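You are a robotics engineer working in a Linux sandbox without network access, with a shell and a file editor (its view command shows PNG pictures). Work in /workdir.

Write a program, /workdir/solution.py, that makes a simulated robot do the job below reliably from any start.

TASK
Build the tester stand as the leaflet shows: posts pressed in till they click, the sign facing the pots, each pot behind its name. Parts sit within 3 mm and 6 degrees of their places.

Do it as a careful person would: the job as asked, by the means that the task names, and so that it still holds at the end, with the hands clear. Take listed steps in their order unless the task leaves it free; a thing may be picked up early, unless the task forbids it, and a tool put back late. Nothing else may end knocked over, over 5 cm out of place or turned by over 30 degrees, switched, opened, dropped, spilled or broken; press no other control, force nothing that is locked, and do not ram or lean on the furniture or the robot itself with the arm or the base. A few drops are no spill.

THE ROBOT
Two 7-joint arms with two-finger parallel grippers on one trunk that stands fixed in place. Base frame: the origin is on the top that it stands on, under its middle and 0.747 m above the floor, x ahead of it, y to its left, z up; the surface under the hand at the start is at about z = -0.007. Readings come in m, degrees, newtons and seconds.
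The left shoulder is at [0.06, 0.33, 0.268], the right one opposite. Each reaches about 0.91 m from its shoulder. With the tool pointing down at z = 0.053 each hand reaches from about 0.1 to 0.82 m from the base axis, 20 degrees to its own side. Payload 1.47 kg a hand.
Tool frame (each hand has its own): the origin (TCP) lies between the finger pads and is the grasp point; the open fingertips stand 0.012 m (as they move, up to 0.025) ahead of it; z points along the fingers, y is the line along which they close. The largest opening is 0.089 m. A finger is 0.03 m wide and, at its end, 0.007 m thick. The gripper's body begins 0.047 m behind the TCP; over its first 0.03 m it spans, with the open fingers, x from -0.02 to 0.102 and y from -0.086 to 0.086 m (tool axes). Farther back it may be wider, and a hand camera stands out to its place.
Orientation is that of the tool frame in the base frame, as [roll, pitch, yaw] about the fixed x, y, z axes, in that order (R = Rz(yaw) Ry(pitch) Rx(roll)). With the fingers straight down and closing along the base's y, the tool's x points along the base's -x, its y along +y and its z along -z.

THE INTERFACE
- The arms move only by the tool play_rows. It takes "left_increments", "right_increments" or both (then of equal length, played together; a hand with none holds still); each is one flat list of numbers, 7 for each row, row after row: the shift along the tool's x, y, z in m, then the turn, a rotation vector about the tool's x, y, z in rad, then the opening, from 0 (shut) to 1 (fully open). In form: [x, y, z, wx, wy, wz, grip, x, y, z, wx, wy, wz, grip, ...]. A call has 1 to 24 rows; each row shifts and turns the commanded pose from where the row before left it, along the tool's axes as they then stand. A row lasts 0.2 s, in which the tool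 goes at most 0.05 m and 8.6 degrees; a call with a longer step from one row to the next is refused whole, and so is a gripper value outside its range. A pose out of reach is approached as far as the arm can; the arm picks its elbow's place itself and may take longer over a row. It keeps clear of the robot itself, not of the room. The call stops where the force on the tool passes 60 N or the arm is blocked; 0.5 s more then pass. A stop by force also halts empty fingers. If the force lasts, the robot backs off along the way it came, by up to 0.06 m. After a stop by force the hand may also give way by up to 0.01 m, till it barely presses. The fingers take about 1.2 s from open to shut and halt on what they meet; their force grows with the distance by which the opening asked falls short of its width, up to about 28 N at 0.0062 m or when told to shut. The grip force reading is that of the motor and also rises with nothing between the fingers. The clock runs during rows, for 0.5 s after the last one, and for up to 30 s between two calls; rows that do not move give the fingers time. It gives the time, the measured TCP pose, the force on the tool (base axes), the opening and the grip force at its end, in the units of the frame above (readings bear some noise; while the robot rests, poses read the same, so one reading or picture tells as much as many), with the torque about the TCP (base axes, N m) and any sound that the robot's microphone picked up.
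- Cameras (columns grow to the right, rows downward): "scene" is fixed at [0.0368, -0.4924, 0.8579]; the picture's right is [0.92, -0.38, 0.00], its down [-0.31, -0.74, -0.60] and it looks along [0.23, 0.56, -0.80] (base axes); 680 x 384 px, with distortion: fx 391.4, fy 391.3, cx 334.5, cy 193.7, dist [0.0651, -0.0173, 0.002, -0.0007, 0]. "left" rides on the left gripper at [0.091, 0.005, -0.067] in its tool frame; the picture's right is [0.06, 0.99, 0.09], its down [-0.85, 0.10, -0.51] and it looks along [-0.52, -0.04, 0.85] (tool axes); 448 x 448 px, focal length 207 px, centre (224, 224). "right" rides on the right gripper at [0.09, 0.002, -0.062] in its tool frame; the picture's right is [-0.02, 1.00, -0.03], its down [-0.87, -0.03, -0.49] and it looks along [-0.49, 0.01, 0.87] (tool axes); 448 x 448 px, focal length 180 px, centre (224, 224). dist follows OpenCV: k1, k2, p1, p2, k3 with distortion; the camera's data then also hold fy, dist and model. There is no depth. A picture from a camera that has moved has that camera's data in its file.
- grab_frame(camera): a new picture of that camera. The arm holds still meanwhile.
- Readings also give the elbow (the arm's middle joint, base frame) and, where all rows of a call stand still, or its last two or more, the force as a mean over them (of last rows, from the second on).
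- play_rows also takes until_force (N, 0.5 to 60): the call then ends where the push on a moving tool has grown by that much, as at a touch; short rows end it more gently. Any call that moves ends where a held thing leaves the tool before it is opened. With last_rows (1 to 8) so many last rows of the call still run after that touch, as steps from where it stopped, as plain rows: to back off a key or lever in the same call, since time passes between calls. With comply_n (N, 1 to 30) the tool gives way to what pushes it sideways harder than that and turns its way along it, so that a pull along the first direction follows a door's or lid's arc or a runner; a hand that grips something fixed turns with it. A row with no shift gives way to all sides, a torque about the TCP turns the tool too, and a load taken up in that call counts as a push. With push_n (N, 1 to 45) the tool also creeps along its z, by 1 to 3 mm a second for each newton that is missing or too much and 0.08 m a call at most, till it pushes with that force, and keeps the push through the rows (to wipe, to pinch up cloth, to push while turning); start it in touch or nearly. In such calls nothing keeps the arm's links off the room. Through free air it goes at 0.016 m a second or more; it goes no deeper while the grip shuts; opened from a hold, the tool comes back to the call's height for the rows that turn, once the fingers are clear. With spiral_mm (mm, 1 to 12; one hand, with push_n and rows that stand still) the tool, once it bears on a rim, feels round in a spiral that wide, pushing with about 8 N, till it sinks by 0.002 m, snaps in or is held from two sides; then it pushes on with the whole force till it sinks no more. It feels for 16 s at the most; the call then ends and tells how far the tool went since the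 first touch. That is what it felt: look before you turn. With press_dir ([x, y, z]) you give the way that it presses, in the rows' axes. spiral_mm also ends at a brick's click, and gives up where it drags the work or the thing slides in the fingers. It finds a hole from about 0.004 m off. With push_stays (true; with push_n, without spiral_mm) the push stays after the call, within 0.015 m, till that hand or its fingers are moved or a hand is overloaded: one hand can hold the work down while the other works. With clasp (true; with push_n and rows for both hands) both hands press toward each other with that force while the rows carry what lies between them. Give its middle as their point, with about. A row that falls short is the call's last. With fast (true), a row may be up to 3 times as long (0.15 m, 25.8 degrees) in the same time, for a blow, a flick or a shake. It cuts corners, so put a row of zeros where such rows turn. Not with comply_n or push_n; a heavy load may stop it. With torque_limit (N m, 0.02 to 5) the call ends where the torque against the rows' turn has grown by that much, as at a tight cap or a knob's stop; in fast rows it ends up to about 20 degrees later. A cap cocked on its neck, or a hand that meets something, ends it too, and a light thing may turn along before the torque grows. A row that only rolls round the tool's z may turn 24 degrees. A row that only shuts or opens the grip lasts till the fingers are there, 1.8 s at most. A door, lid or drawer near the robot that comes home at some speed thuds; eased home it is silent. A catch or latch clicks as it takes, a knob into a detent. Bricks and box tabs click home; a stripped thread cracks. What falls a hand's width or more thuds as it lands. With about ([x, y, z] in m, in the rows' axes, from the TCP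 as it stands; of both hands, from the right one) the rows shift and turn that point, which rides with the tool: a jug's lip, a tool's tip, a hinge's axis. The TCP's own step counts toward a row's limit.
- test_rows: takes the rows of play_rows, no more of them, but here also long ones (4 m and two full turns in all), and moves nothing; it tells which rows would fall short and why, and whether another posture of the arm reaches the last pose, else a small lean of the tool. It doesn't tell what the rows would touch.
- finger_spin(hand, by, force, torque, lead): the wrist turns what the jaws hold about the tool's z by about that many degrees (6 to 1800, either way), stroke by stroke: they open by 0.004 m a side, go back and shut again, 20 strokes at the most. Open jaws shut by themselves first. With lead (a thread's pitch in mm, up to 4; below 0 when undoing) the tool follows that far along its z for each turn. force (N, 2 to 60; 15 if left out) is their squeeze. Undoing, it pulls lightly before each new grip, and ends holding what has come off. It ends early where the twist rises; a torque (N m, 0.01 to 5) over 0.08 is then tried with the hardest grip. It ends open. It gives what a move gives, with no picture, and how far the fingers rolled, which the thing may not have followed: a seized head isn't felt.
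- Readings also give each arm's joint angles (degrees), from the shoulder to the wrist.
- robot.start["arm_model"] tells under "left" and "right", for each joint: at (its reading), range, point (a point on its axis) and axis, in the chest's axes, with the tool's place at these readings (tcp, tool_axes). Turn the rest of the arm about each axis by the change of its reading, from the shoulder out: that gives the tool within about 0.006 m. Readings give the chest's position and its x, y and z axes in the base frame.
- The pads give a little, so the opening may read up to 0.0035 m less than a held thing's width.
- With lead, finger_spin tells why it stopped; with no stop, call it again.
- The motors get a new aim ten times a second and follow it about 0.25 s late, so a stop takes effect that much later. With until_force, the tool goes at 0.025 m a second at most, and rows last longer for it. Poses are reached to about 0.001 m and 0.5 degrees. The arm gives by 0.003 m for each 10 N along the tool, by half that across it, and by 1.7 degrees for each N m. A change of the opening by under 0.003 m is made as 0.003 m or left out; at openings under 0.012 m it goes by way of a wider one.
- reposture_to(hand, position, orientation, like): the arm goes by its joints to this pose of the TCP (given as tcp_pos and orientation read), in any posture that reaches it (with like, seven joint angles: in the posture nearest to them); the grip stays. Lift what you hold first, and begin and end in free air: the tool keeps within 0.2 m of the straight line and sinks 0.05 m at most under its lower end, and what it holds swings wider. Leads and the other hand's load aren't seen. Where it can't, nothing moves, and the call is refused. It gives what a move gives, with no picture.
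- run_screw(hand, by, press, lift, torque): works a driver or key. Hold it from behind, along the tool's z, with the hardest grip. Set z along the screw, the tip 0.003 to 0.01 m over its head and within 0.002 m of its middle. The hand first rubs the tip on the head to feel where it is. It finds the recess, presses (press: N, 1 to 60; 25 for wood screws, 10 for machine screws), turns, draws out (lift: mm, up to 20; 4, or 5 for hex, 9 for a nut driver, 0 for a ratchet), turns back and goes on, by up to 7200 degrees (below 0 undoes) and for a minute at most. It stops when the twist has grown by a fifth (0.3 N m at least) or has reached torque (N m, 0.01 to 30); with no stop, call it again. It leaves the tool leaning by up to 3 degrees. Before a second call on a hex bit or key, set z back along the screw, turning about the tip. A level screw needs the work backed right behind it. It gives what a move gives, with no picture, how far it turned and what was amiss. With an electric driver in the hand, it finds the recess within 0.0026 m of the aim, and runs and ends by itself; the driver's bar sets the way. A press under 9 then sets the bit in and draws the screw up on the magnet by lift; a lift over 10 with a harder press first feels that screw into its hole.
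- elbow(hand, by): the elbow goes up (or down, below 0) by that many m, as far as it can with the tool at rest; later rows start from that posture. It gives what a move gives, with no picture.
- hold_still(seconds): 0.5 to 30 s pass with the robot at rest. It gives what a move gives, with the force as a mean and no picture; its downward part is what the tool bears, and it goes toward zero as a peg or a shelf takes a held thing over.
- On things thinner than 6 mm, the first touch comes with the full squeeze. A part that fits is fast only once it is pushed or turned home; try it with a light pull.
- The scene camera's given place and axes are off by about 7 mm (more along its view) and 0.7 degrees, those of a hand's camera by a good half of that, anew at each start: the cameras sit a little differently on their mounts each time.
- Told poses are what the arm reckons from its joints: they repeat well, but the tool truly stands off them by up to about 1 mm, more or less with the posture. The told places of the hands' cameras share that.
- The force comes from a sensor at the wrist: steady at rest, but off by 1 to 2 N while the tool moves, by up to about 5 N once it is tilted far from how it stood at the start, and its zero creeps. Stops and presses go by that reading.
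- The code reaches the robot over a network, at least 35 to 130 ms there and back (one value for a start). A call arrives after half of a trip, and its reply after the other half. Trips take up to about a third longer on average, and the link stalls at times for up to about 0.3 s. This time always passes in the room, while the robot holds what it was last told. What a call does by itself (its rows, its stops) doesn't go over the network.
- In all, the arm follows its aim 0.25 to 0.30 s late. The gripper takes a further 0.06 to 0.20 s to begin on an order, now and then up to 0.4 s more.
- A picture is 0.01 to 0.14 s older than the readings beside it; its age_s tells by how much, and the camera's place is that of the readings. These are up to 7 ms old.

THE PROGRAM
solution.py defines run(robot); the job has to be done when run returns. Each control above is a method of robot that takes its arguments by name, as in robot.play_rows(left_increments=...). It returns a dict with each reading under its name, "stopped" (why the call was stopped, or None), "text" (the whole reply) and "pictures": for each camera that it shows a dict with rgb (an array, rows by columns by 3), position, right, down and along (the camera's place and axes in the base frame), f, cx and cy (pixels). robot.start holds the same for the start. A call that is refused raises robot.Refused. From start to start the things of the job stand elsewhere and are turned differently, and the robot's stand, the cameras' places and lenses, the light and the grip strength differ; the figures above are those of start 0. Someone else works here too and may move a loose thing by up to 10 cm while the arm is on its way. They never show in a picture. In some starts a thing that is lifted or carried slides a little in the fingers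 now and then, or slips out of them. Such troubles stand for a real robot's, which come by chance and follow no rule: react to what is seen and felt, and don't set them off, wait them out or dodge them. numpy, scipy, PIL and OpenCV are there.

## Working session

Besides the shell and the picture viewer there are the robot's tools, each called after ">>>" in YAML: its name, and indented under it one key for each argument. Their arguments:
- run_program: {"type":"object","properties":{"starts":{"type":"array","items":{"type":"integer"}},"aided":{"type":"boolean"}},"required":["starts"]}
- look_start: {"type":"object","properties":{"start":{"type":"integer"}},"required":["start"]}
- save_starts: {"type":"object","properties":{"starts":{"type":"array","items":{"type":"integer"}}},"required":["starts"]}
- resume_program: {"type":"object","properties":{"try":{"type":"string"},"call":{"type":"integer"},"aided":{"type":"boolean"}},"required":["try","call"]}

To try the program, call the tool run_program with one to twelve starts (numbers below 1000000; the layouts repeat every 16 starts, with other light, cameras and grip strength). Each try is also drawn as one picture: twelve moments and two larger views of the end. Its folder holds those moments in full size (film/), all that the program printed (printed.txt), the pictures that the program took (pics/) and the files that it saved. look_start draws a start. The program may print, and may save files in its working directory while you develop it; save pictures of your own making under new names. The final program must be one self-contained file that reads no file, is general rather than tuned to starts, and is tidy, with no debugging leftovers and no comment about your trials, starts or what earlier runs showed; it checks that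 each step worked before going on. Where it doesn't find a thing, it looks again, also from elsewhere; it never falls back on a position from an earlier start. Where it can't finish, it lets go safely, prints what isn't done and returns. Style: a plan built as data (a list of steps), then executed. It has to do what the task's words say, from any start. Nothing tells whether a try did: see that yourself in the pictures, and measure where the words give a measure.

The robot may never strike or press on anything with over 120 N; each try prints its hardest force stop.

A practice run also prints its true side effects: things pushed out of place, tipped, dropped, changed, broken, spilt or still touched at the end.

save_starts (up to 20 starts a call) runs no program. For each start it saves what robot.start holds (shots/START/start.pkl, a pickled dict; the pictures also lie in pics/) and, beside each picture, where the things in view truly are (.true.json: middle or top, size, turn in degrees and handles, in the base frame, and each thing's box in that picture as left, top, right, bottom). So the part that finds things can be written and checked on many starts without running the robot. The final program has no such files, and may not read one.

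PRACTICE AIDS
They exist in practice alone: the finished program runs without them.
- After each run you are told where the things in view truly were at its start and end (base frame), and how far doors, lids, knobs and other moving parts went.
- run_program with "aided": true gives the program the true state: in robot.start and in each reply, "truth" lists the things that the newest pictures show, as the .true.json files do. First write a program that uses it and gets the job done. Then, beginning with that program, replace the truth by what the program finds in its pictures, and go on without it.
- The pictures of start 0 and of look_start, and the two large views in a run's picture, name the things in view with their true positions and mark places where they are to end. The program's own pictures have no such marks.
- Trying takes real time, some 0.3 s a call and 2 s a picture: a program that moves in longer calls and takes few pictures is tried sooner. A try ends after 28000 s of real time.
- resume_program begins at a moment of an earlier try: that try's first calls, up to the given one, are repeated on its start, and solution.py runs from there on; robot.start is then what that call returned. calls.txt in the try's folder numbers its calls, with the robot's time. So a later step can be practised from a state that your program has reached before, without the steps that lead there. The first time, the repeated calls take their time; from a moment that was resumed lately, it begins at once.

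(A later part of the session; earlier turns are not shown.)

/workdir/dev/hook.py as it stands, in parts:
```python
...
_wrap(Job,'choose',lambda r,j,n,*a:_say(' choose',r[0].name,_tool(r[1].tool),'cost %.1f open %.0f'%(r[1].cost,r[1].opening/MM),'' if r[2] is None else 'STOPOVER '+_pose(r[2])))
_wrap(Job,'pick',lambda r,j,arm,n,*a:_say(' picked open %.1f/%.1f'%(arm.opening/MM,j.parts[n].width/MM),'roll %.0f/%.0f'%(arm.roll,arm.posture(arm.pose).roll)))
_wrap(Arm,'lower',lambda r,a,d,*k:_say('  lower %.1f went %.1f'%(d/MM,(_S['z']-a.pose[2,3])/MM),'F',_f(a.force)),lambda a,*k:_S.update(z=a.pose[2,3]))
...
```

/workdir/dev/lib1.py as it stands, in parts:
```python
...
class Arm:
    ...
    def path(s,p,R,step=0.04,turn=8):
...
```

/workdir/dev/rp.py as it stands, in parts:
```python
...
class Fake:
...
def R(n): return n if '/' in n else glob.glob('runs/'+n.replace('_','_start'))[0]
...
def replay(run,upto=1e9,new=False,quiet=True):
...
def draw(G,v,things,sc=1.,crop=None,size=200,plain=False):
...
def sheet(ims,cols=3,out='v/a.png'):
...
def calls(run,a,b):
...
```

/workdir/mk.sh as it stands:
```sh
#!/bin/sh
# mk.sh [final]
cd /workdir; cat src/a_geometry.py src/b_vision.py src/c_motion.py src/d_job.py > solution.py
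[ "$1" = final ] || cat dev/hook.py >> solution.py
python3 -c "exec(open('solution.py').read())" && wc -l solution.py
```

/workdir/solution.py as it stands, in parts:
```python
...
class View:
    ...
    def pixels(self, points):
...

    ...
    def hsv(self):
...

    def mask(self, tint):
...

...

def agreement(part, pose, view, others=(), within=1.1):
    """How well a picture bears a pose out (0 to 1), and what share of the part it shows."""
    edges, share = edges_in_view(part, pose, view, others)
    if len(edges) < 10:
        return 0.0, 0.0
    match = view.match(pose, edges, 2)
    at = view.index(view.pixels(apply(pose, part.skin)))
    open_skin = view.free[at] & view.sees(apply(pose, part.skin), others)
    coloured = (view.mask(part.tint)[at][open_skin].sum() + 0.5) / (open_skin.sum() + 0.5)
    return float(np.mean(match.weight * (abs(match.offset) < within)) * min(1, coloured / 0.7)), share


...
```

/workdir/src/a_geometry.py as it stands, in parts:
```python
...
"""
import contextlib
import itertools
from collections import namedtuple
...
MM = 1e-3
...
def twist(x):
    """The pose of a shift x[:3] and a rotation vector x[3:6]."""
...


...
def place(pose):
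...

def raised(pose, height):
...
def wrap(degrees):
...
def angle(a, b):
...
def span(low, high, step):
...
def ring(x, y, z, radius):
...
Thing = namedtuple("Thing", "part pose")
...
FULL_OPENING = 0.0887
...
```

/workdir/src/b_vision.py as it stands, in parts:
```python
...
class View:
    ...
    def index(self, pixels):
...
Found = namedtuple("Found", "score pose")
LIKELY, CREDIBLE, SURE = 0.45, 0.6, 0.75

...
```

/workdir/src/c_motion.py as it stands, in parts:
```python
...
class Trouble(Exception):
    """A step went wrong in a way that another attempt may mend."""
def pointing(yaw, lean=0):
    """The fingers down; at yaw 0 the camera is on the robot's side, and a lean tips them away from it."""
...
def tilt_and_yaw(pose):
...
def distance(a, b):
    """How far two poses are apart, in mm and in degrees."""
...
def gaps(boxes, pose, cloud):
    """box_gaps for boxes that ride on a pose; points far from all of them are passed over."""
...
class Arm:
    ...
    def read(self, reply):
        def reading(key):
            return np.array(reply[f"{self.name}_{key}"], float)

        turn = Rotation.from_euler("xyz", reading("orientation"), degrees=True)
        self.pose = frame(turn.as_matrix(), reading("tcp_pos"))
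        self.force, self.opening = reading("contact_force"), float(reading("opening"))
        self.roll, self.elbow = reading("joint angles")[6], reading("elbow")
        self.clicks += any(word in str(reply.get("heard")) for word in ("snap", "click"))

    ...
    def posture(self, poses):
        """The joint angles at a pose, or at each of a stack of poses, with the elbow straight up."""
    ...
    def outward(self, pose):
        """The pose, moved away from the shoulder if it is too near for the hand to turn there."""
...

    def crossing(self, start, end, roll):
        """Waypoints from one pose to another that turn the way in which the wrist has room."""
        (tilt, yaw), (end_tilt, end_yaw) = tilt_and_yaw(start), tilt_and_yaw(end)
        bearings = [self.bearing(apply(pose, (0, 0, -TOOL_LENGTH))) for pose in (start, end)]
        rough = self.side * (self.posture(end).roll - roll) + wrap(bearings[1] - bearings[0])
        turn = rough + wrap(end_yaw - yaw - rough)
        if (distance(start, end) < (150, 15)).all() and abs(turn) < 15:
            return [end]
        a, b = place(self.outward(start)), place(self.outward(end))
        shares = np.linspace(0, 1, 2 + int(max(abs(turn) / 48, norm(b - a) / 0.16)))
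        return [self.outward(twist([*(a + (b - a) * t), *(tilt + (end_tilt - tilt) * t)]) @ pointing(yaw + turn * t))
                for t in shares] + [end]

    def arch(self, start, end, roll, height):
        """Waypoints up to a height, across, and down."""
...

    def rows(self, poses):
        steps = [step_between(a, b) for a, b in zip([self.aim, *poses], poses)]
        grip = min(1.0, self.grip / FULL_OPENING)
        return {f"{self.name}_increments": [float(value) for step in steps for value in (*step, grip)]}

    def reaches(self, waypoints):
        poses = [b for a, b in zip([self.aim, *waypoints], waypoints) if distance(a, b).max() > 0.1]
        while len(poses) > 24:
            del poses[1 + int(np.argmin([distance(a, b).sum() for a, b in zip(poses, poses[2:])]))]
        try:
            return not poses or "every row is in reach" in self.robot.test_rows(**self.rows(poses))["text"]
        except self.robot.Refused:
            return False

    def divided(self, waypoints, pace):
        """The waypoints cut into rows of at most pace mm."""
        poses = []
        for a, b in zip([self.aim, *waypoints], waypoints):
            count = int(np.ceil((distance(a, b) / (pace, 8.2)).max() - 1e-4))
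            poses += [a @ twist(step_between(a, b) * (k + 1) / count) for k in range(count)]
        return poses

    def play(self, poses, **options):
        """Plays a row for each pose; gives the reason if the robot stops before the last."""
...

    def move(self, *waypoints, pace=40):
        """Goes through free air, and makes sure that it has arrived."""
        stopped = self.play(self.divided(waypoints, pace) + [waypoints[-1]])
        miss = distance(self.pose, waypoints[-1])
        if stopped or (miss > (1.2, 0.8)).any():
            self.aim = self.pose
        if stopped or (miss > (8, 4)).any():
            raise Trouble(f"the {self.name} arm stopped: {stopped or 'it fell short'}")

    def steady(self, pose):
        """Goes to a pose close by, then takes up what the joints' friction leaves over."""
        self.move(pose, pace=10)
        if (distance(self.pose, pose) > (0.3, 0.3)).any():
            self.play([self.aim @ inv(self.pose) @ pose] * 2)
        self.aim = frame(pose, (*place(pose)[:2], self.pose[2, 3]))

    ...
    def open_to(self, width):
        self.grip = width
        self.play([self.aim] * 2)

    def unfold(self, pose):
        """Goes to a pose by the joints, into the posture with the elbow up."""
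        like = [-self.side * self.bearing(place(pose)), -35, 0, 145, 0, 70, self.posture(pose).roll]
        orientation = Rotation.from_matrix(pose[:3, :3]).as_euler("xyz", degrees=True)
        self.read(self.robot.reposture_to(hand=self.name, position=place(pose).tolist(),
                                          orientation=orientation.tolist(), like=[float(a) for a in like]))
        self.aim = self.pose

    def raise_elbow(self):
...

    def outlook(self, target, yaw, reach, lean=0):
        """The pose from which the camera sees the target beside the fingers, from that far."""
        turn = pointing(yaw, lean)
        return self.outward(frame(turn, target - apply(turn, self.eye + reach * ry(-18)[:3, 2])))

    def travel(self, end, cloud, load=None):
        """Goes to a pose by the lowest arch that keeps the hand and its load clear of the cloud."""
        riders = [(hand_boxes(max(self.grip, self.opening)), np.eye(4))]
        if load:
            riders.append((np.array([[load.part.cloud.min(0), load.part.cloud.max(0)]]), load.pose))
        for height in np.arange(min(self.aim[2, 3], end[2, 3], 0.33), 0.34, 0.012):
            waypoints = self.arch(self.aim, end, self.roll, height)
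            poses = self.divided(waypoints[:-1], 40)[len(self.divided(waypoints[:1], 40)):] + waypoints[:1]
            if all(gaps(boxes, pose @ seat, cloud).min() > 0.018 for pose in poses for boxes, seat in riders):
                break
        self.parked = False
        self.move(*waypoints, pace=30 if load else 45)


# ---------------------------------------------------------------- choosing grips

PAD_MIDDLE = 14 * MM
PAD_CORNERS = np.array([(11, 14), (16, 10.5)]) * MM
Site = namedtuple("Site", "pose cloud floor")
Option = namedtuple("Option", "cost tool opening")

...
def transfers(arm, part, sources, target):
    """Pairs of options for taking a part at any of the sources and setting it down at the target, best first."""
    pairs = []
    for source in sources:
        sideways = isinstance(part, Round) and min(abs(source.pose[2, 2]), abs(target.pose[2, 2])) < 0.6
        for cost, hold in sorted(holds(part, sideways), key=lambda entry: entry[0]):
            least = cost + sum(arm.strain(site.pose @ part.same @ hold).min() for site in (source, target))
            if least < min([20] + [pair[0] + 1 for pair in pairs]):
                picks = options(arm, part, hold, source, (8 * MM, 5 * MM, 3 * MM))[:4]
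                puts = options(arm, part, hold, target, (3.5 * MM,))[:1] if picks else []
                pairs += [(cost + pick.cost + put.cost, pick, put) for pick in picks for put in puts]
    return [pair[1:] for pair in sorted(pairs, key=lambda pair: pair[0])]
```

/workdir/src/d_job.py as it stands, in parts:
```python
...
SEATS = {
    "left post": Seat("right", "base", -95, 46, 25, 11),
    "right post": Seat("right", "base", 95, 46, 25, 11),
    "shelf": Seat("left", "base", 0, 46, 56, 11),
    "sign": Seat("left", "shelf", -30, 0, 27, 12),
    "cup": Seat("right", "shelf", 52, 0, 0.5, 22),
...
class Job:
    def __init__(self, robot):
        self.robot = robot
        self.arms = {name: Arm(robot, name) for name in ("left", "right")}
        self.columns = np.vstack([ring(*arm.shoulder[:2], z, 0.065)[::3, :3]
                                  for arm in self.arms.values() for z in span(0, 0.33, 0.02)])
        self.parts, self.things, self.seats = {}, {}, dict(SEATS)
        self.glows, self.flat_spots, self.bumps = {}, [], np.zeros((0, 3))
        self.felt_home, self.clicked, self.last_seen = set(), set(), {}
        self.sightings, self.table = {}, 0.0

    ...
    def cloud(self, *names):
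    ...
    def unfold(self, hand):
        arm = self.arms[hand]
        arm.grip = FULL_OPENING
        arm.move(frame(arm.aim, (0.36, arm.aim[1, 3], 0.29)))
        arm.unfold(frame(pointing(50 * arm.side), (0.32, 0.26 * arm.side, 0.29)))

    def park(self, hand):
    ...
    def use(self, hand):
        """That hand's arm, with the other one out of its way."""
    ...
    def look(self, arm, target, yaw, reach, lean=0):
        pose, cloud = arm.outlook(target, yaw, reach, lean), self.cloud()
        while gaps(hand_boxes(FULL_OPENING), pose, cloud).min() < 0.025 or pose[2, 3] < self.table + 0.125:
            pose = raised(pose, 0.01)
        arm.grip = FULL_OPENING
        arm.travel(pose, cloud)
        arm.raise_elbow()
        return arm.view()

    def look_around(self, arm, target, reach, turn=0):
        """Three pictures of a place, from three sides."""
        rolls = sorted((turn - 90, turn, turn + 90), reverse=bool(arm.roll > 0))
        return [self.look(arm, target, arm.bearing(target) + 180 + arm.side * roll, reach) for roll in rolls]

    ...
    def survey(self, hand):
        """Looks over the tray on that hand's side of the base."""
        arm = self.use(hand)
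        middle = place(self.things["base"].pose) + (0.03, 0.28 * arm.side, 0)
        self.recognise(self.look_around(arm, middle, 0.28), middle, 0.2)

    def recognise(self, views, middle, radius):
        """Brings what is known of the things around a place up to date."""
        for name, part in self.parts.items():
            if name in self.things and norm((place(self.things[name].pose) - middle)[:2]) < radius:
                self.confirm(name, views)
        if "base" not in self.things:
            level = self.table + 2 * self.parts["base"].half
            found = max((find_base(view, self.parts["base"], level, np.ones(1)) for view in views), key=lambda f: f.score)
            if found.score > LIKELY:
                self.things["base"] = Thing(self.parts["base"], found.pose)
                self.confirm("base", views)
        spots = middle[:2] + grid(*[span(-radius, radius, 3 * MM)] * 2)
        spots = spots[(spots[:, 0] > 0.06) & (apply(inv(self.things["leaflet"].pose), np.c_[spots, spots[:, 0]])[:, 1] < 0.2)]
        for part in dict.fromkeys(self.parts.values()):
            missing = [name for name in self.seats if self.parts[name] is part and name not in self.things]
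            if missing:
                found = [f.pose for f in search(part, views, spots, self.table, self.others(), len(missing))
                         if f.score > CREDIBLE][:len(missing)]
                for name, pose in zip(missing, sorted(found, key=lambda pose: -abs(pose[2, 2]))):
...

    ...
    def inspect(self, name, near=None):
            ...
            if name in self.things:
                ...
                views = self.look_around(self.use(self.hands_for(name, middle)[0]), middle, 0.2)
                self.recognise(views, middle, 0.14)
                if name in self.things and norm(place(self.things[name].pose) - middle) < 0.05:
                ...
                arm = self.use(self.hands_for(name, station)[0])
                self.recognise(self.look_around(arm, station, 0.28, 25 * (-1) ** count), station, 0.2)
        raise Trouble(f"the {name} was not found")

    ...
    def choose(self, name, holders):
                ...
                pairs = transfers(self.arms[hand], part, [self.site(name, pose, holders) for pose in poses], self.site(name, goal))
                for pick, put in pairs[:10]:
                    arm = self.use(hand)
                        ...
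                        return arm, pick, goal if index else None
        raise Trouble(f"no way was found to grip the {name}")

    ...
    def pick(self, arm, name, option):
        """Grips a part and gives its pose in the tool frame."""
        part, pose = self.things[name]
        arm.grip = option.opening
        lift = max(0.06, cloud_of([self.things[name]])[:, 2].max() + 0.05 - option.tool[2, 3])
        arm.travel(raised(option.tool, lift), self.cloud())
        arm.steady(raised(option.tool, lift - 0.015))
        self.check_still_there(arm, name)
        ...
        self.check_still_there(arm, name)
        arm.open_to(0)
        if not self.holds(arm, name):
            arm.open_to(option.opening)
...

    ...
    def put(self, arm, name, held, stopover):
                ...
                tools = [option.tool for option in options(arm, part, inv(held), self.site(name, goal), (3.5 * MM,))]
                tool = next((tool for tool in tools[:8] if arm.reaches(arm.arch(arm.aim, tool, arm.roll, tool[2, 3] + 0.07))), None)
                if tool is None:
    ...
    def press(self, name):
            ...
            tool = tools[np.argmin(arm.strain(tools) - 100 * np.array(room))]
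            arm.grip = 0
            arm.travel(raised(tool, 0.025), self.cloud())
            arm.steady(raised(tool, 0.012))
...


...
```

```bash
cd /workdir && export OPENBLAS_NUM_THREADS=1 && python3 - <<'EOF'
p='src/c_motion.py'; s=open(p).read()
a=s.index("    def crossing("); b=s.index("    def rows(")
s=s[:a]+'''    def crossing(self, start, end, shares):
        """Poses on the way from one pose to another; the hand turns the way in which the wrist has room."""
        (tilt, yaw), (end_tilt, end_yaw) = tilt_and_yaw(start), tilt_and_yaw(end)
        here, there = self.posture(start), self.posture(end)
        rough = self.side * (there.roll - here.roll - there.slew + here.slew)
        turn = rough + wrap(end_yaw - yaw - rough)
        a, b = np.r_[place(start), tilt], np.r_[place(end), end_tilt]
        return [self.outward(twist(a + (b - a) * t) @ pointing(yaw + turn * t)) for t in shares]

'''+s[b:]
a=s.index("    def reaches("); b=s.index("    def divided(")
s=s[:a]+'''    def reaches(self, pose):
        return "every row is in reach" in self.robot.test_rows(**self.rows([pose]))["text"]

'''+s[b:]
a=s.index("    def move("); b=s.index("    def steady(")
s=s[:a]+'''    def check_arrival(self, pose, stopped):
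        miss = distance(self.pose, pose)
        self.aim = self.pose if stopped or (miss > (1.2, 0.8)).any() else pose
        if stopped or (miss > (8, 4)).any():
            raise Trouble(f"the {self.name} arm stopped: {stopped or 'it fell short'}")

    def move(self, *waypoints, pace=40):
        """Goes through free air in straight lines."""
        if any(distance(self.aim, pose).max() > 0.05 for pose in waypoints):
            self.check_arrival(waypoints[-1], self.play(self.divided(waypoints, pace) + [waypoints[-1]]))

    def swing_to(self, pose):
        """Goes through free air by the joints, which keeps the elbow up."""
        orientation = Rotation.from_matrix(pose[:3, :3]).as_euler("xyz", degrees=True)
        try:
            reply = self.robot.reposture_to(hand=self.name, position=place(pose).tolist(),
                                            orientation=orientation.tolist(), like=list(map(float, self.posture(pose))))
        except self.robot.Refused as refusal:
            raise Trouble(f"the {self.name} arm can't go there ({refusal})") from None
        self.read(reply)
        self.check_arrival(pose, reply["stopped"])

'''+s[b:]
a=s.index("    def unfold("); b=s.index("    def outlook(")
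s=s[:a]+s[b:]
a=s.index("        for height in np.arange(min(self.aim"); b=s.index("# ---------------------------------------------------------------- choosing")
s=s[:a]+'''        for height in np.arange(min(self.aim[2, 3], end[2, 3], 0.33), 0.34, 0.012):
            up, over = (raised(pose, max(0, height - pose[2, 3])) for pose in (self.aim, end))
            a, b = self.outward(up), self.outward(over)
            if all(gaps(boxes, pose @ seat, cloud).min() > 0.02
                   for pose in [up, over, *self.crossing(a, b, span(0, 1, 0.04))] for boxes, seat in riders):
                break
        legs = max(1, norm(place(b) - place(a)) / 0.14, angle(a[:3, 2], b[:3, 2]) / 25)
        self.parked = False
        self.move(up, a, pace=30)
        for pose in self.crossing(a, b, span(0, 1, 1 / legs)[1:]):
            self.swing_to(pose)
        self.move(over, end, pace=30)


'''+s[b:]
s=s.replace('''        self.roll, self.elbow = reading("joint angles")[6], reading("elbow")\n''','')
s=s.replace('''        self.grip = width
        self.play([self.aim] * 2)''','''        if abs(width - self.grip) > MM:
            self.grip = width
            self.play([self.aim] * 2)''')
open(p,'w').write(s)
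p='src/a_geometry.py'; s=open(p).read(); s=s.replace("import contextlib\n",""); open(p,'w').write(s)
p='src/b_vision.py'; s=open(p).read(); s=s.replace("0.45, 0.6, 0.75","0.48, 0.65, 0.75"); open(p,'w').write(s)
p='src/d_job.py'; s=open(p).read()
s=s.replace("        arm.grip = FULL_OPENING\n        arm.move(frame","        arm.move(frame").replace("arm.unfold(","arm.swing_to(")
s=s.replace('''        arm.grip = FULL_OPENING
        arm.travel(pose, cloud)
        arm.raise_elbow()
''','''        arm.travel(pose, cloud)
        arm.open_to(FULL_OPENING)
''').replace("bool(arm.roll > 0)","bool(arm.posture(arm.aim).roll > 0)")
s=s.replace('''        self.columns = np.vstack([ring(*arm.shoulder[:2], z, 0.065)[::3, :3]
                                  for arm in self.arms.values() for z in span(0, 0.33, 0.02)])''','''        self.columns = np.vstack([ring(*middle[:2], z, radius)[::3, :3] for z in span(0, 0.33, 0.02) for middle, radius
                                  in [((0, 0), 0.04), *((arm.shoulder, 0.06) for arm in self.arms.values())]])''')
a=s.index("                for pick, put in pairs[:10]:"); b=s.index('        raise Trouble(f"no way was found')
s=s[:a]+'''                for source, pick in pairs:
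                    if not any((distance(pick.tool, tool) < (12, 12)).all() for tool in self.out_of_reach):
                        self.things[name] = Thing(part, source)
                        return self.use(hand), pick, goal if index else None
'''+s[b:]
s=s.replace("self.sightings, self.table = {}, 0.0","self.sightings, self.table, self.out_of_reach = {}, 0.0, []")
s=s.replace('''        arm.grip = option.opening
        lift''','''        lift''').replace('''        arm.travel(raised(option.tool, lift), self.cloud())
''','''        self.out_of_reach.append(option.tool)
        arm.travel(raised(option.tool, lift), self.cloud())
        if not arm.reaches(option.tool):
            raise Trouble(f"that grip on the {name} is out of reach")
        self.out_of_reach.pop()
        arm.open_to(option.opening)
''')
s=s.replace("if arm.reaches(arm.arch(arm.aim, tool, arm.roll, tool[2, 3] + 0.07))","")
s=s.replace('''            arm.grip = 0
            arm.travel(raised(tool, 0.025)''','''            arm.open_to(0)
            arm.travel(raised(tool, 0.025)''')
s=s.replace("self.recognise(self.look_around(arm, middle, 0.28), middle, 0.2)","self.recognise(self.look_around(arm, middle, 0.28), middle, 0.2, [n for n, seat in SEATS.items() if seat.hand == hand])")
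s=s.replace("def recognise(self, views, middle, radius):","def recognise(self, views, middle, radius, sought):")
s=s.replace('''        for name, part in self.parts.items():
            if name in self.things and norm(''','''        sought = [*sought, *self.things]
        for name, part in self.parts.items():
            if name in self.things and norm(''')
s=s.replace('''is part and name not in self.things]
            if missing:''','''is part and name not in self.things]
            if any(name in sought for name in missing):''')
s=s.replace("self.recognise(views, middle, 0.14)","self.recognise(views, middle, 0.14, [name])").replace("** count), station, 0.2)","** count), station, 0.2, [name])")
open(p,'w').write(s)
p='src/c_motion.py'; s=open(p).read()
s=s.replace("put.cost, pick, put) for pick","put.cost, source.pose, pick) for pick").replace('"""Pairs of options for taking a part at any of the sources and setting it down at the target, best first."""','"""The options (each with its source\'s pose) for taking a part so that it can be set down at the target."""')
open(p,'w').write(s)
p='dev/hook.py'; s=open(p).read()
s=s.replace(",'roll %.0f/%.0f'%(arm.roll,arm.posture(arm.pose).roll)","")
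open(p,'w').write(s)
EOF
./mk.sh
```

```text
1518 solution.py
```

>>> run_program:
  starts: [13]
  aided: true

```text
start 13: the program ran to its end; ended at 575 s after 405 calls; force stops 0; side effects: none; picture: runs/011_start13/film.png
truly, at the start (base frame, m): top shelf middle [0.27, 0.278, 0.015], turned -96.0 degrees; sign middle [0.375, 0.266, 0.037], turned -96.0 degrees; spatula cup middle [0.231, -0.22, 0.02], turned 61.0 degrees; lemongrass tester middle [0.235, -0.335, 0.017], turned -137.0 degrees; turmeric tester middle [0.215, -0.285, 0.017], turned 152.0 degrees; vanilla tester middle [0.304, -0.366, 0.017], turned 29.0 degrees; post middle [0.325, -0.224, 0.037], turned 151.0 degrees; post middle [0.318, -0.285, 0.037], turned -96.0 degrees; tester stand leaflet middle [0.523, -0.022, 0.131], turned -97.0 degrees; ribbon reel middle [0.526, -0.454, 0.007], turned -115.0 degrees; card pack middle [0.598, -0.327, 0.01], turned -99.0 degrees; twine spool middle [0.613, -0.568, 0.037], turned -95.0 degrees; tester pot tray middle [0.261, -0.279, 0.004], turned -96.0 degrees; tester stand base middle [0.266, -0.01, 0.002], turned -96.0 degrees
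truly, at the end (base frame, m): top shelf middle [0.31, -0.016, 0.064], turned -96.0 degrees; sign middle [0.313, 0.013, 0.096], turned -96.0 degrees; spatula cup middle [0.305, -0.065, 0.07], turned -61.0 degrees; lemongrass tester middle [0.25, 0.063, 0.018], turned 55.0 degrees; turmeric tester middle [0.242, -0.007, 0.018], turned -50.0 degrees; vanilla tester middle [0.234, -0.079, 0.018], turned -37.0 degrees; post middle [0.32, 0.075, 0.035], turned 162.0 degrees; post middle [0.299, -0.105, 0.035], turned -58.0 degrees; tester pot tray middle [0.261, -0.279, 0.004], turned -96.0 degrees; tester board tray middle [0.318, 0.273, 0.003], turned -96.0 degrees; ribbon reel middle [0.526, -0.454, 0.007], turned -115.0 degrees; twine spool middle [0.613, -0.568, 0.037], turned -95.0 degrees
yaw 29.0 ttilt 0
374|523  choose right [303.7 -364.9 41.5] yaw 63 tilt 8 cost 0.4 open 57 
381|536   lower 45.2 went 44.8 F [0.2 -0.5 -0.3]
383|539  picked open 41.5/41.2
389|550   in hand v95 [234.8 -79.4 66.3] yaw -7 tilt 8 slid [0.0 0.0] ERR [-0.8 -0.2 -0.7] tyaw -37.0 ttilt 0
392|555   lower 20.4 went 16.7 F [-0.4 -0.4 0.4]
401|567 inspect vanilla pot v98 OFF [0.5 1.0 0.2] yaw 170.0 tilt 0.0 q0.74 ERR [0.1 -1.1 0.5] tyaw -37.0 ttilt 0
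The tester stand is built.
405|575 end, cpu 26 views 99
```

```bash
cd /workdir && cut -c1-170 runs/011_start13/printed.txt | grep -v '^ *$' | head -70
```

```text
47|54 calibrated base [265.8 -10.6 1.8] yaw -96.4 tilt 0.0 s 0.9527 ERR [-0.2 -0.6 -0.2] tyaw -96.0 ttilt 0
55|66 survey left missing []
64|79 survey right missing []
70|90 inspect left post v22 [324.5 -224.5 36.4] yaw 0.0 tilt 0.0 q0.76 ERR [-0.5 -0.5 -0.6] tyaw 151.0 ttilt 0
70|90  choose right [324.5 -224.5 55.2] yaw -138 tilt 0 cost 0.2 open 37 
77|101   lower 50.6 went 50.7 F [-0.1 -0.3 0.2]
79|103  picked open 20.8/21.0
85|110   in hand v25 [319.7 75.1 75.6] yaw -127 tilt 0 slid [0.0 0.0] ERR [0.7 -1.0 -1.2] tyaw 162.0 ttilt 0
88|115   lower 19.5 went 14.3 F [-0.1 -0.3 0.3]
97|128 inspect left post v28 OFF [0.1 -0.2 0.7] yaw -80.2 tilt 0.0 q0.89 ERR [0.6 -1.2 -0.5] tyaw 162.0 ttilt 0
102|138   lower 16.0 went 9.4 F [0.1 -0.5 0.8]
110|146   heard snap
110|146   push went [0.2 0.3 -1.2] F [-4.5 -7.4 22.0]
121|164 inspect right post v31 [317.5 -286.1 37.2] yaw -0.0 tilt 0.0 q0.79 ERR [-0.5 -1.1 0.2] tyaw -96.0 ttilt 0
121|164  choose right [317.5 -286.1 56.0] yaw -174 tilt 0 cost 0.0 open 37 
128|175   lower 49.7 went 49.5 F [0.0 -0.1 0.3]
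130|177  picked open 20.8/21.0
135|182   in hand v34 [298.5 -106.1 76.5] yaw -136 tilt 0 slid [0.0 0.0] ERR [-0.5 -0.1 -0.6] tyaw -59.0 ttilt 0
138|187   lower 19.5 went 14.5 F [-0.1 -0.3 0.2]
147|200 inspect right post v37 OFF [-0.3 0.1 0.8] yaw -129.7 tilt 0.0 q0.89 ERR [0.3 -0.6 -0.6] tyaw -58.0 ttilt 0
152|210   lower 16.0 went 9.9 F [-0.3 -0.2 0.6]
159|217   heard snap
159|217   push went [2.0 1.7 -1.4] F [-3.3 -4.0 22.0]
171|234 inspect shelf v40 [270.3 277.8 15.3] yaw -96.4 tilt 0.0 q0.99 ERR [0.3 -0.2 0.3] tyaw -96.0 ttilt 0
171|234  choose left [270.1 275.6 35.4] yaw 84 tilt 16 cost 0.6 open 66 
179|247   lower 44.9 went 44.9 F [-0.2 0.0 0.2]
181|249  picked open 49.6/49.5
187|256   in hand v43 [309.5 -17.7 106.8] yaw 84 tilt 16 slid [0.0 0.0] ERR [-0.3 0.4 -0.4] tyaw -96.0 ttilt 0
189|260   lower 19.5 went 15.2 F [-0.1 -0.1 0.1]
198|272 inspect shelf v46 OFF [-0.0 0.4 -0.4] yaw 0.1 tilt 0.0 q0.91 ERR [-0.3 -0.5 -0.7] tyaw -96.0 ttilt 0
206|282 inspect sign v49 [375.0 266.1 36.9] yaw -96.0 tilt 0.8 q0.68 ERR [0.0 0.1 -0.1] tyaw -96.0 ttilt 0
206|282  choose left [374.6 266.2 66.7] yaw 84 tilt 1 cost 0.2 open 21 
213|291   lower 45.1 went 45.2 F [0.1 -0.1 0.3]
215|293  picked open 4.7/4.8
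220|298   in hand v52 [313.6 14.4 147.9] yaw 84 tilt 0 slid [0.0 0.0] ERR [0.5 0.3 -0.8] tyaw -96.0 ttilt 0
223|304   lower 20.4 went 16.5 F [0.0 -0.1 1.0]
232|316 inspect sign v55 OFF [0.2 -0.1 -0.3] yaw 0.0 tilt 0.0 q0.58 ERR [-0.1 -0.4 -1.4] tyaw -96.0 ttilt 0
245|336 inspect cup v58 [230.0 -220.8 19.8] yaw -0.1 tilt 0.0 q0.75 ERR [-1.0 -0.8 -0.2] tyaw 61.0 ttilt 0
245|336  choose right [231.2 -220.2 50.5] yaw -154 tilt 8 cost 0.2 open 53 
253|349   lower 44.8 went 44.7 F [-0.5 -0.3 0.0]
255|351  picked open 36.3/36.8
260|359   in hand v61 [304.0 -66.3 133.7] yaw 84 tilt 8 slid [0.0 0.0] ERR [0.2 0.0 -0.2] tyaw -61.0 ttilt 0
263|365   lower 30.0 went 25.9 F [-0.5 -0.1 0.8]
272|377   LOST sign v64
272|377 inspect cup v64 OFF [-0.6 0.1 0.9] yaw -169.3 tilt 0.0 q0.75 ERR [-0.7 -0.4 -0.4] tyaw -61.0 ttilt 0
280|387 inspect lemongrass pot v67 [235.1 -335.5 17.5] yaw 0.0 tilt 0.0 q0.91 ERR [0.1 -0.5 0.5] tyaw -137.0 ttilt 0
280|387  choose right [237.0 -337.1 42.9] yaw 141 tilt 16 cost 0.5 open 57 
288|400   lower 45.1 went 44.4 F [-0.2 -0.3 0.1]
290|401  picked open 41.2/41.2
296|410   in hand v70 [246.3 63.5 67.0] yaw -26 tilt 16 slid [0.0 0.0] ERR [-0.5 -0.6 -3.2] tyaw 55.0 ttilt 1
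299|415   lower 20.4 went 17.8 F [-0.1 -0.6 0.6]
308|427 inspect lemongrass pot v73 OFF [0.7 0.6 -0.3] yaw 50.0 tilt 0.0 q0.82 ERR [-0.1 -1.0 0.1] tyaw 55.0 ttilt 0
316|439 inspect turmeric pot v76 [214.5 -284.7 17.2] yaw -0.0 tilt 0.0 q0.87 ERR [-0.5 0.3 0.2] tyaw 152.0 ttilt 0
316|439  choose right [216.9 -283.9 42.5] yaw -160 tilt 16 cost 0.5 open 57 
the turmeric pot has moved; looking again
332|461   LOST turmeric pot v80
338|469 inspect turmeric pot v83 [232.2 -345.9 17.3] yaw -0.0 tilt 0.0 q0.89 ERR [-0.8 0.1 0.3] tyaw 151.0 ttilt 0
338|469  choose right [234.7 -346.0 42.6] yaw 177 tilt 16 cost 0.5 open 57 
346|482   lower 45.2 went 45.2 F [-0.1 -0.4 -0.4]
348|484  picked open 41.2/41.2
354|494   in hand v86 [239.6 -7.0 66.9] yaw -27 tilt 16 slid [0.0 0.0] ERR [-0.8 -0.4 -9.6] tyaw -54.0 ttilt 3
357|499   lower 20.4 went 17.1 F [-0.7 -0.3 0.0]
366|511 inspect turmeric pot v89 OFF [-0.9 0.9 -0.3] yaw 0.1 tilt 0.0 q0.88 ERR [0.3 -0.5 0.0] tyaw -50.0 ttilt 0
374|523 inspect vanilla pot v92 [303.1 -366.1 17.0] yaw -0.0 tilt 0.0 q0.93 ERR [-0.9 -0.1 -0.0] tyaw 29.0 ttilt 0
374|523  choose right [303.7 -364.9 41.5] yaw 63 tilt 8 cost 0.4 open 57 
381|536   lower 45.2 went 44.8 F [0.2 -0.5 -0.3]
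383|539  picked open 41.5/41.2
389|550   in hand v95 [234.8 -79.4 66.3] yaw -7 tilt 8 slid [0.0 0.0] ERR [-0.8 -0.2 -0.7] tyaw -37.0 ttilt 0
392|555   lower 20.4 went 16.7 F [-0.4 -0.4 0.4]
401|567 inspect vanilla pot v98 OFF [0.5 1.0 0.2] yaw 170.0 tilt 0.0 q0.74 ERR [0.1 -1.1 0.5] tyaw -37.0 ttilt 0
```

View /workdir/runs/011_start13/film.png

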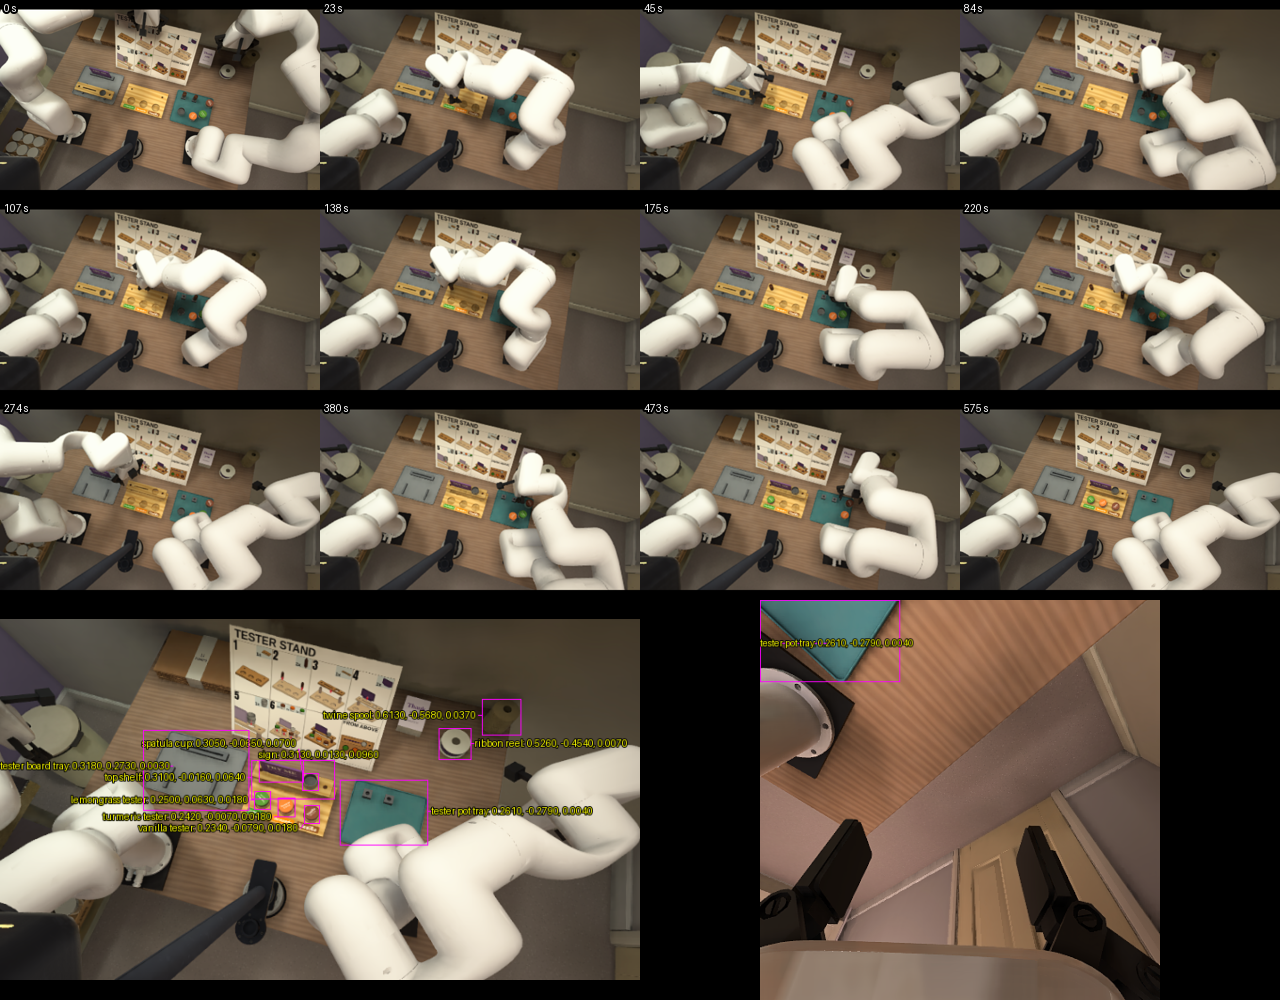

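```bash
cd /workdir && export OPENBLAS_NUM_THREADS=1 && cp solution.py dev/sol_v1.py && python3 - <<'EOF'
import sys; sys.path.insert(0,'dev')
from rp import *
G=replay('011_13'); V=G['_VIEWS']; ims=[]
for i,k in ((47,50),(48,50),(49,50),(53,57),(54,57),(55,57),(62,61),(63,61),(64,61)):
    th=V[k][1]; s=th['sign']; v=V[i][0]; ims.append(draw(G,v,th,1.4,s.pose[:3,3],165))
    at=v.index(v.pixels(G['apply'](s.pose,s.part.skin))); print(i,np.round(G['agreement'](*s,v),2)*100,v.mask(s.part.tint)[at].sum(),np.median(v.hsv[at],0)*[1,100,100])
sheet(ims); calls('011_13',102,111)
for i in (70,86): print([t for t in V[i][2] if 'tester' in t['name'] and t['centre'][2]>.03 and t['size'][0]<.1])
EOF
```

```text
47 [ 54. 100.] 9 [297.1  29.   39.3]
48 [ 96. 100.] 9 [313.   25.9  28.7]
49 [ 54. 100.] 9 [291.6  36.7  42.2]
53 [ 81. 100.] 9 [327.8  36.1  39.6]
54 [ 47. 100.] 3 [-1.5 27.9 39.3]
55 [ 45. 100.] 3 [ 4.9 28.1 39.1]
62 [ 7. 84.] 0 [ 3.4 35.7 41.4]
63 [10. 63.] 1 [ 6.1 37.  46.2]
64 [ 5. 93.] 0 [-18.4  42.5  42.4]
102 play r 8 {'until_force': 4} t 138.0 [320.3  74.5  94.5] [179.9   0.1  59.9] F [0.1, -0.5, 0.8] o 0.0 q [ 58  13  -1 125   0  43  -3] stopped in row 8 (right hand): the force on the tool changed
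103 play r 2  t 139.1 [320.   74.4  94.4] [179.9  -0.1  59.9] F [-0.1, -0.2, 3.7] o 0.0 q [ 58  13  -1 125   0  42  -3] 
104 play r 2  t 140.1 [320.4  75.   94.5] [179.9  -0.1  60. ] F [-0.4, -0.5, 5.2] o 0.0 q [ 58  13  -1 125   0  42  -3] 
105 play r 2  t 141.2 [320.6  75.4  94.5] [179.9  -0.2  59.9] F [-0.7, -0.8, 8.4] o 0.0 q [ 58  13  -1 125   0  42  -3] 
106 play r 2  t 142.2 [320.6  75.9  94.4] [179.9  -0.3  59.9] F [-0.3, -1.0, 9.8] o 0.0 q [ 58  13  -1 125   0  42  -3] 
107 play r 2  t 143.3 [320.7  76.2  94.3] [179.9  -0.5  60. ] F [-0.2, -1.1, 12.6] o 0.0 q [ 58  13  -1 125   0  42  -3] 
108 play r 2  t 144.3 [321.2  77.4  94.2] [179.9  -0.6  60. ] F [-0.3, -1.0, 13.9] o 0.0 q [ 58  13  -1 125   0  42  -3] 
109 play r 2  t 145.4 [321.5  78.1  93.9] [179.9  -0.7  60. ] F [-0.4, -1.2, 16.1] o 0.0 q [ 58  13  -1 125   0  42  -3] 
110 play r 2  t 146.5 [320.5  74.8  93.3] [-180.    -0.4   60. ] F [-4.3, -7.6, 22.0] o 0.0 q [ 58  13  -1 125   0  42  -3] 
111 play r 9  t 148.9 [319.8  73.4 121.7] [180.   -0.1  60. ] F [0.1, -0.2, -0.2] o 0.0 q [ 58  10  -1 124   0  46  -3] 
[{'name': 'lemongrass tester', 'centre': [0.249, 0.063, 0.044], 'size': [0.042, 0.042, 0.038], 'yaw': 55.0, 'tilt': 1, 'foot_top_z': [0.024, 0.064]}]
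[{'name': 'turmeric tester', 'centre': [0.243, -0.008, 0.051], 'size': [0.042, 0.042, 0.038], 'yaw': -54.0, 'tilt': 3, 'foot_top_z': [0.031, 0.072]}]
```

View /workdir/v/a.png

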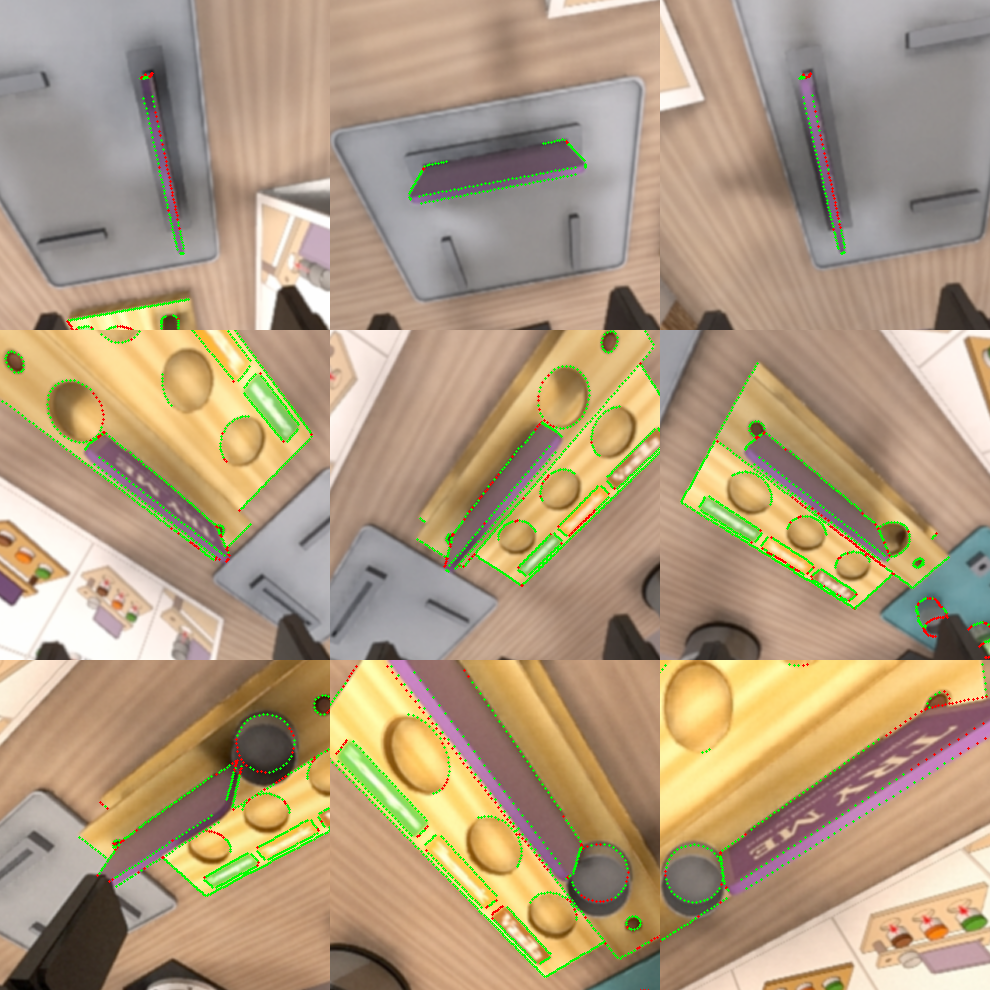

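```bash
cd /workdir && export OPENBLAS_NUM_THREADS=1 && python3 - <<'EOF'
import sys; sys.path.insert(0,'dev')
from rp import *
run=R('011_13'); G={}; exec(open(run+'/solution.py').read(),G); H=[]
G['in_hand']=lambda p,h,v:(H.append((p,h,v)),h)[1]
with contextlib.redirect_stdout(io.StringIO()): G['run'](Fake(run))
sheet([draw(G,v,[(p,v.tool@h)],1.5,G['apply'](v.tool,[0,0,.025]),150) for p,h,v in H],4); calls('011_13',348,358)
EOF
```

```text
348 play r 2  t 484.2 [ 235.1 -346.1   42.8] [179.5  16.2  -2.7] F [-0.2, -0.3, -0.4] o 41.2 q [ -5 -23   1 173  -1  46  -1] 
349 play r 8  t 486.6 [ 299.4 -351.4  162.1] [179.7  16.   -2.7] F [0.1, -0.4, -0.9] o 40.9 q [ -5 -28   0 153  -1  71  -2] 
350 repo r 0 {'hand': 'right'} t 488.0 [ 280.8 -236.1  162.6] [-176.7    5.2   49.6] F [0.2, -0.5, -1.0] o 40.9 q [ 22 -38   0 160   1  64 -27] 
351 repo r 0 {'hand': 'right'} t 489.4 [ 258.7 -121.9  162.3] [176.6   5.5 101.4] F [-0.2, -0.7, -0.8] o 40.9 q [ 50 -32   1 157  -7  56 -47] 
352 repo r 0 {'hand': 'right'} t 491.6 [238.2  -7.6 162.3] [-179.8   16.2  153.5] F [0.1, -0.5, -0.9] o 40.9 q [ 67 -13   2 143 -20  54 -72] 
353 play r 5  t 494.0 [239.6  -7.   66.9] [-179.8   16.2  153.5] F [0.0, -0.5, -0.7] o 40.9 q [ 64   0   3 147 -28  37 -64] 
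354 grab_frame right 
355 play r 2  t 495.2 [239.5  -6.6  60.4] [-179.9   16.2  153.4] F [0.1, -0.8, -0.5] o 40.9 q [ 64   1   3 147 -28  36 -62] 
356 play r 2  t 496.3 [239.4  -6.6  60.5] [-179.8   16.2  153.5] F [0.1, -0.8, -0.7] o 40.9 q [ 64   1   3 147 -28  36 -63] 
357 play r 11 {'until_force': 4} t 499.2 [239.2  -6.6  43.4] [-179.8   16.2  153.5] F [-0.7, -0.3, 0.0] o 40.9 q [ 64   4   3 148 -31  33 -60] stopped in row 11 (right hand): the force on the tool change
358 play r 2  t 500.5 [239.3  -6.6  43.3] [-179.8   16.2  153.5] F [0.3, -0.6, -0.3] o 48.0 q [ 64   4   3 148 -31  33 -60] 
```

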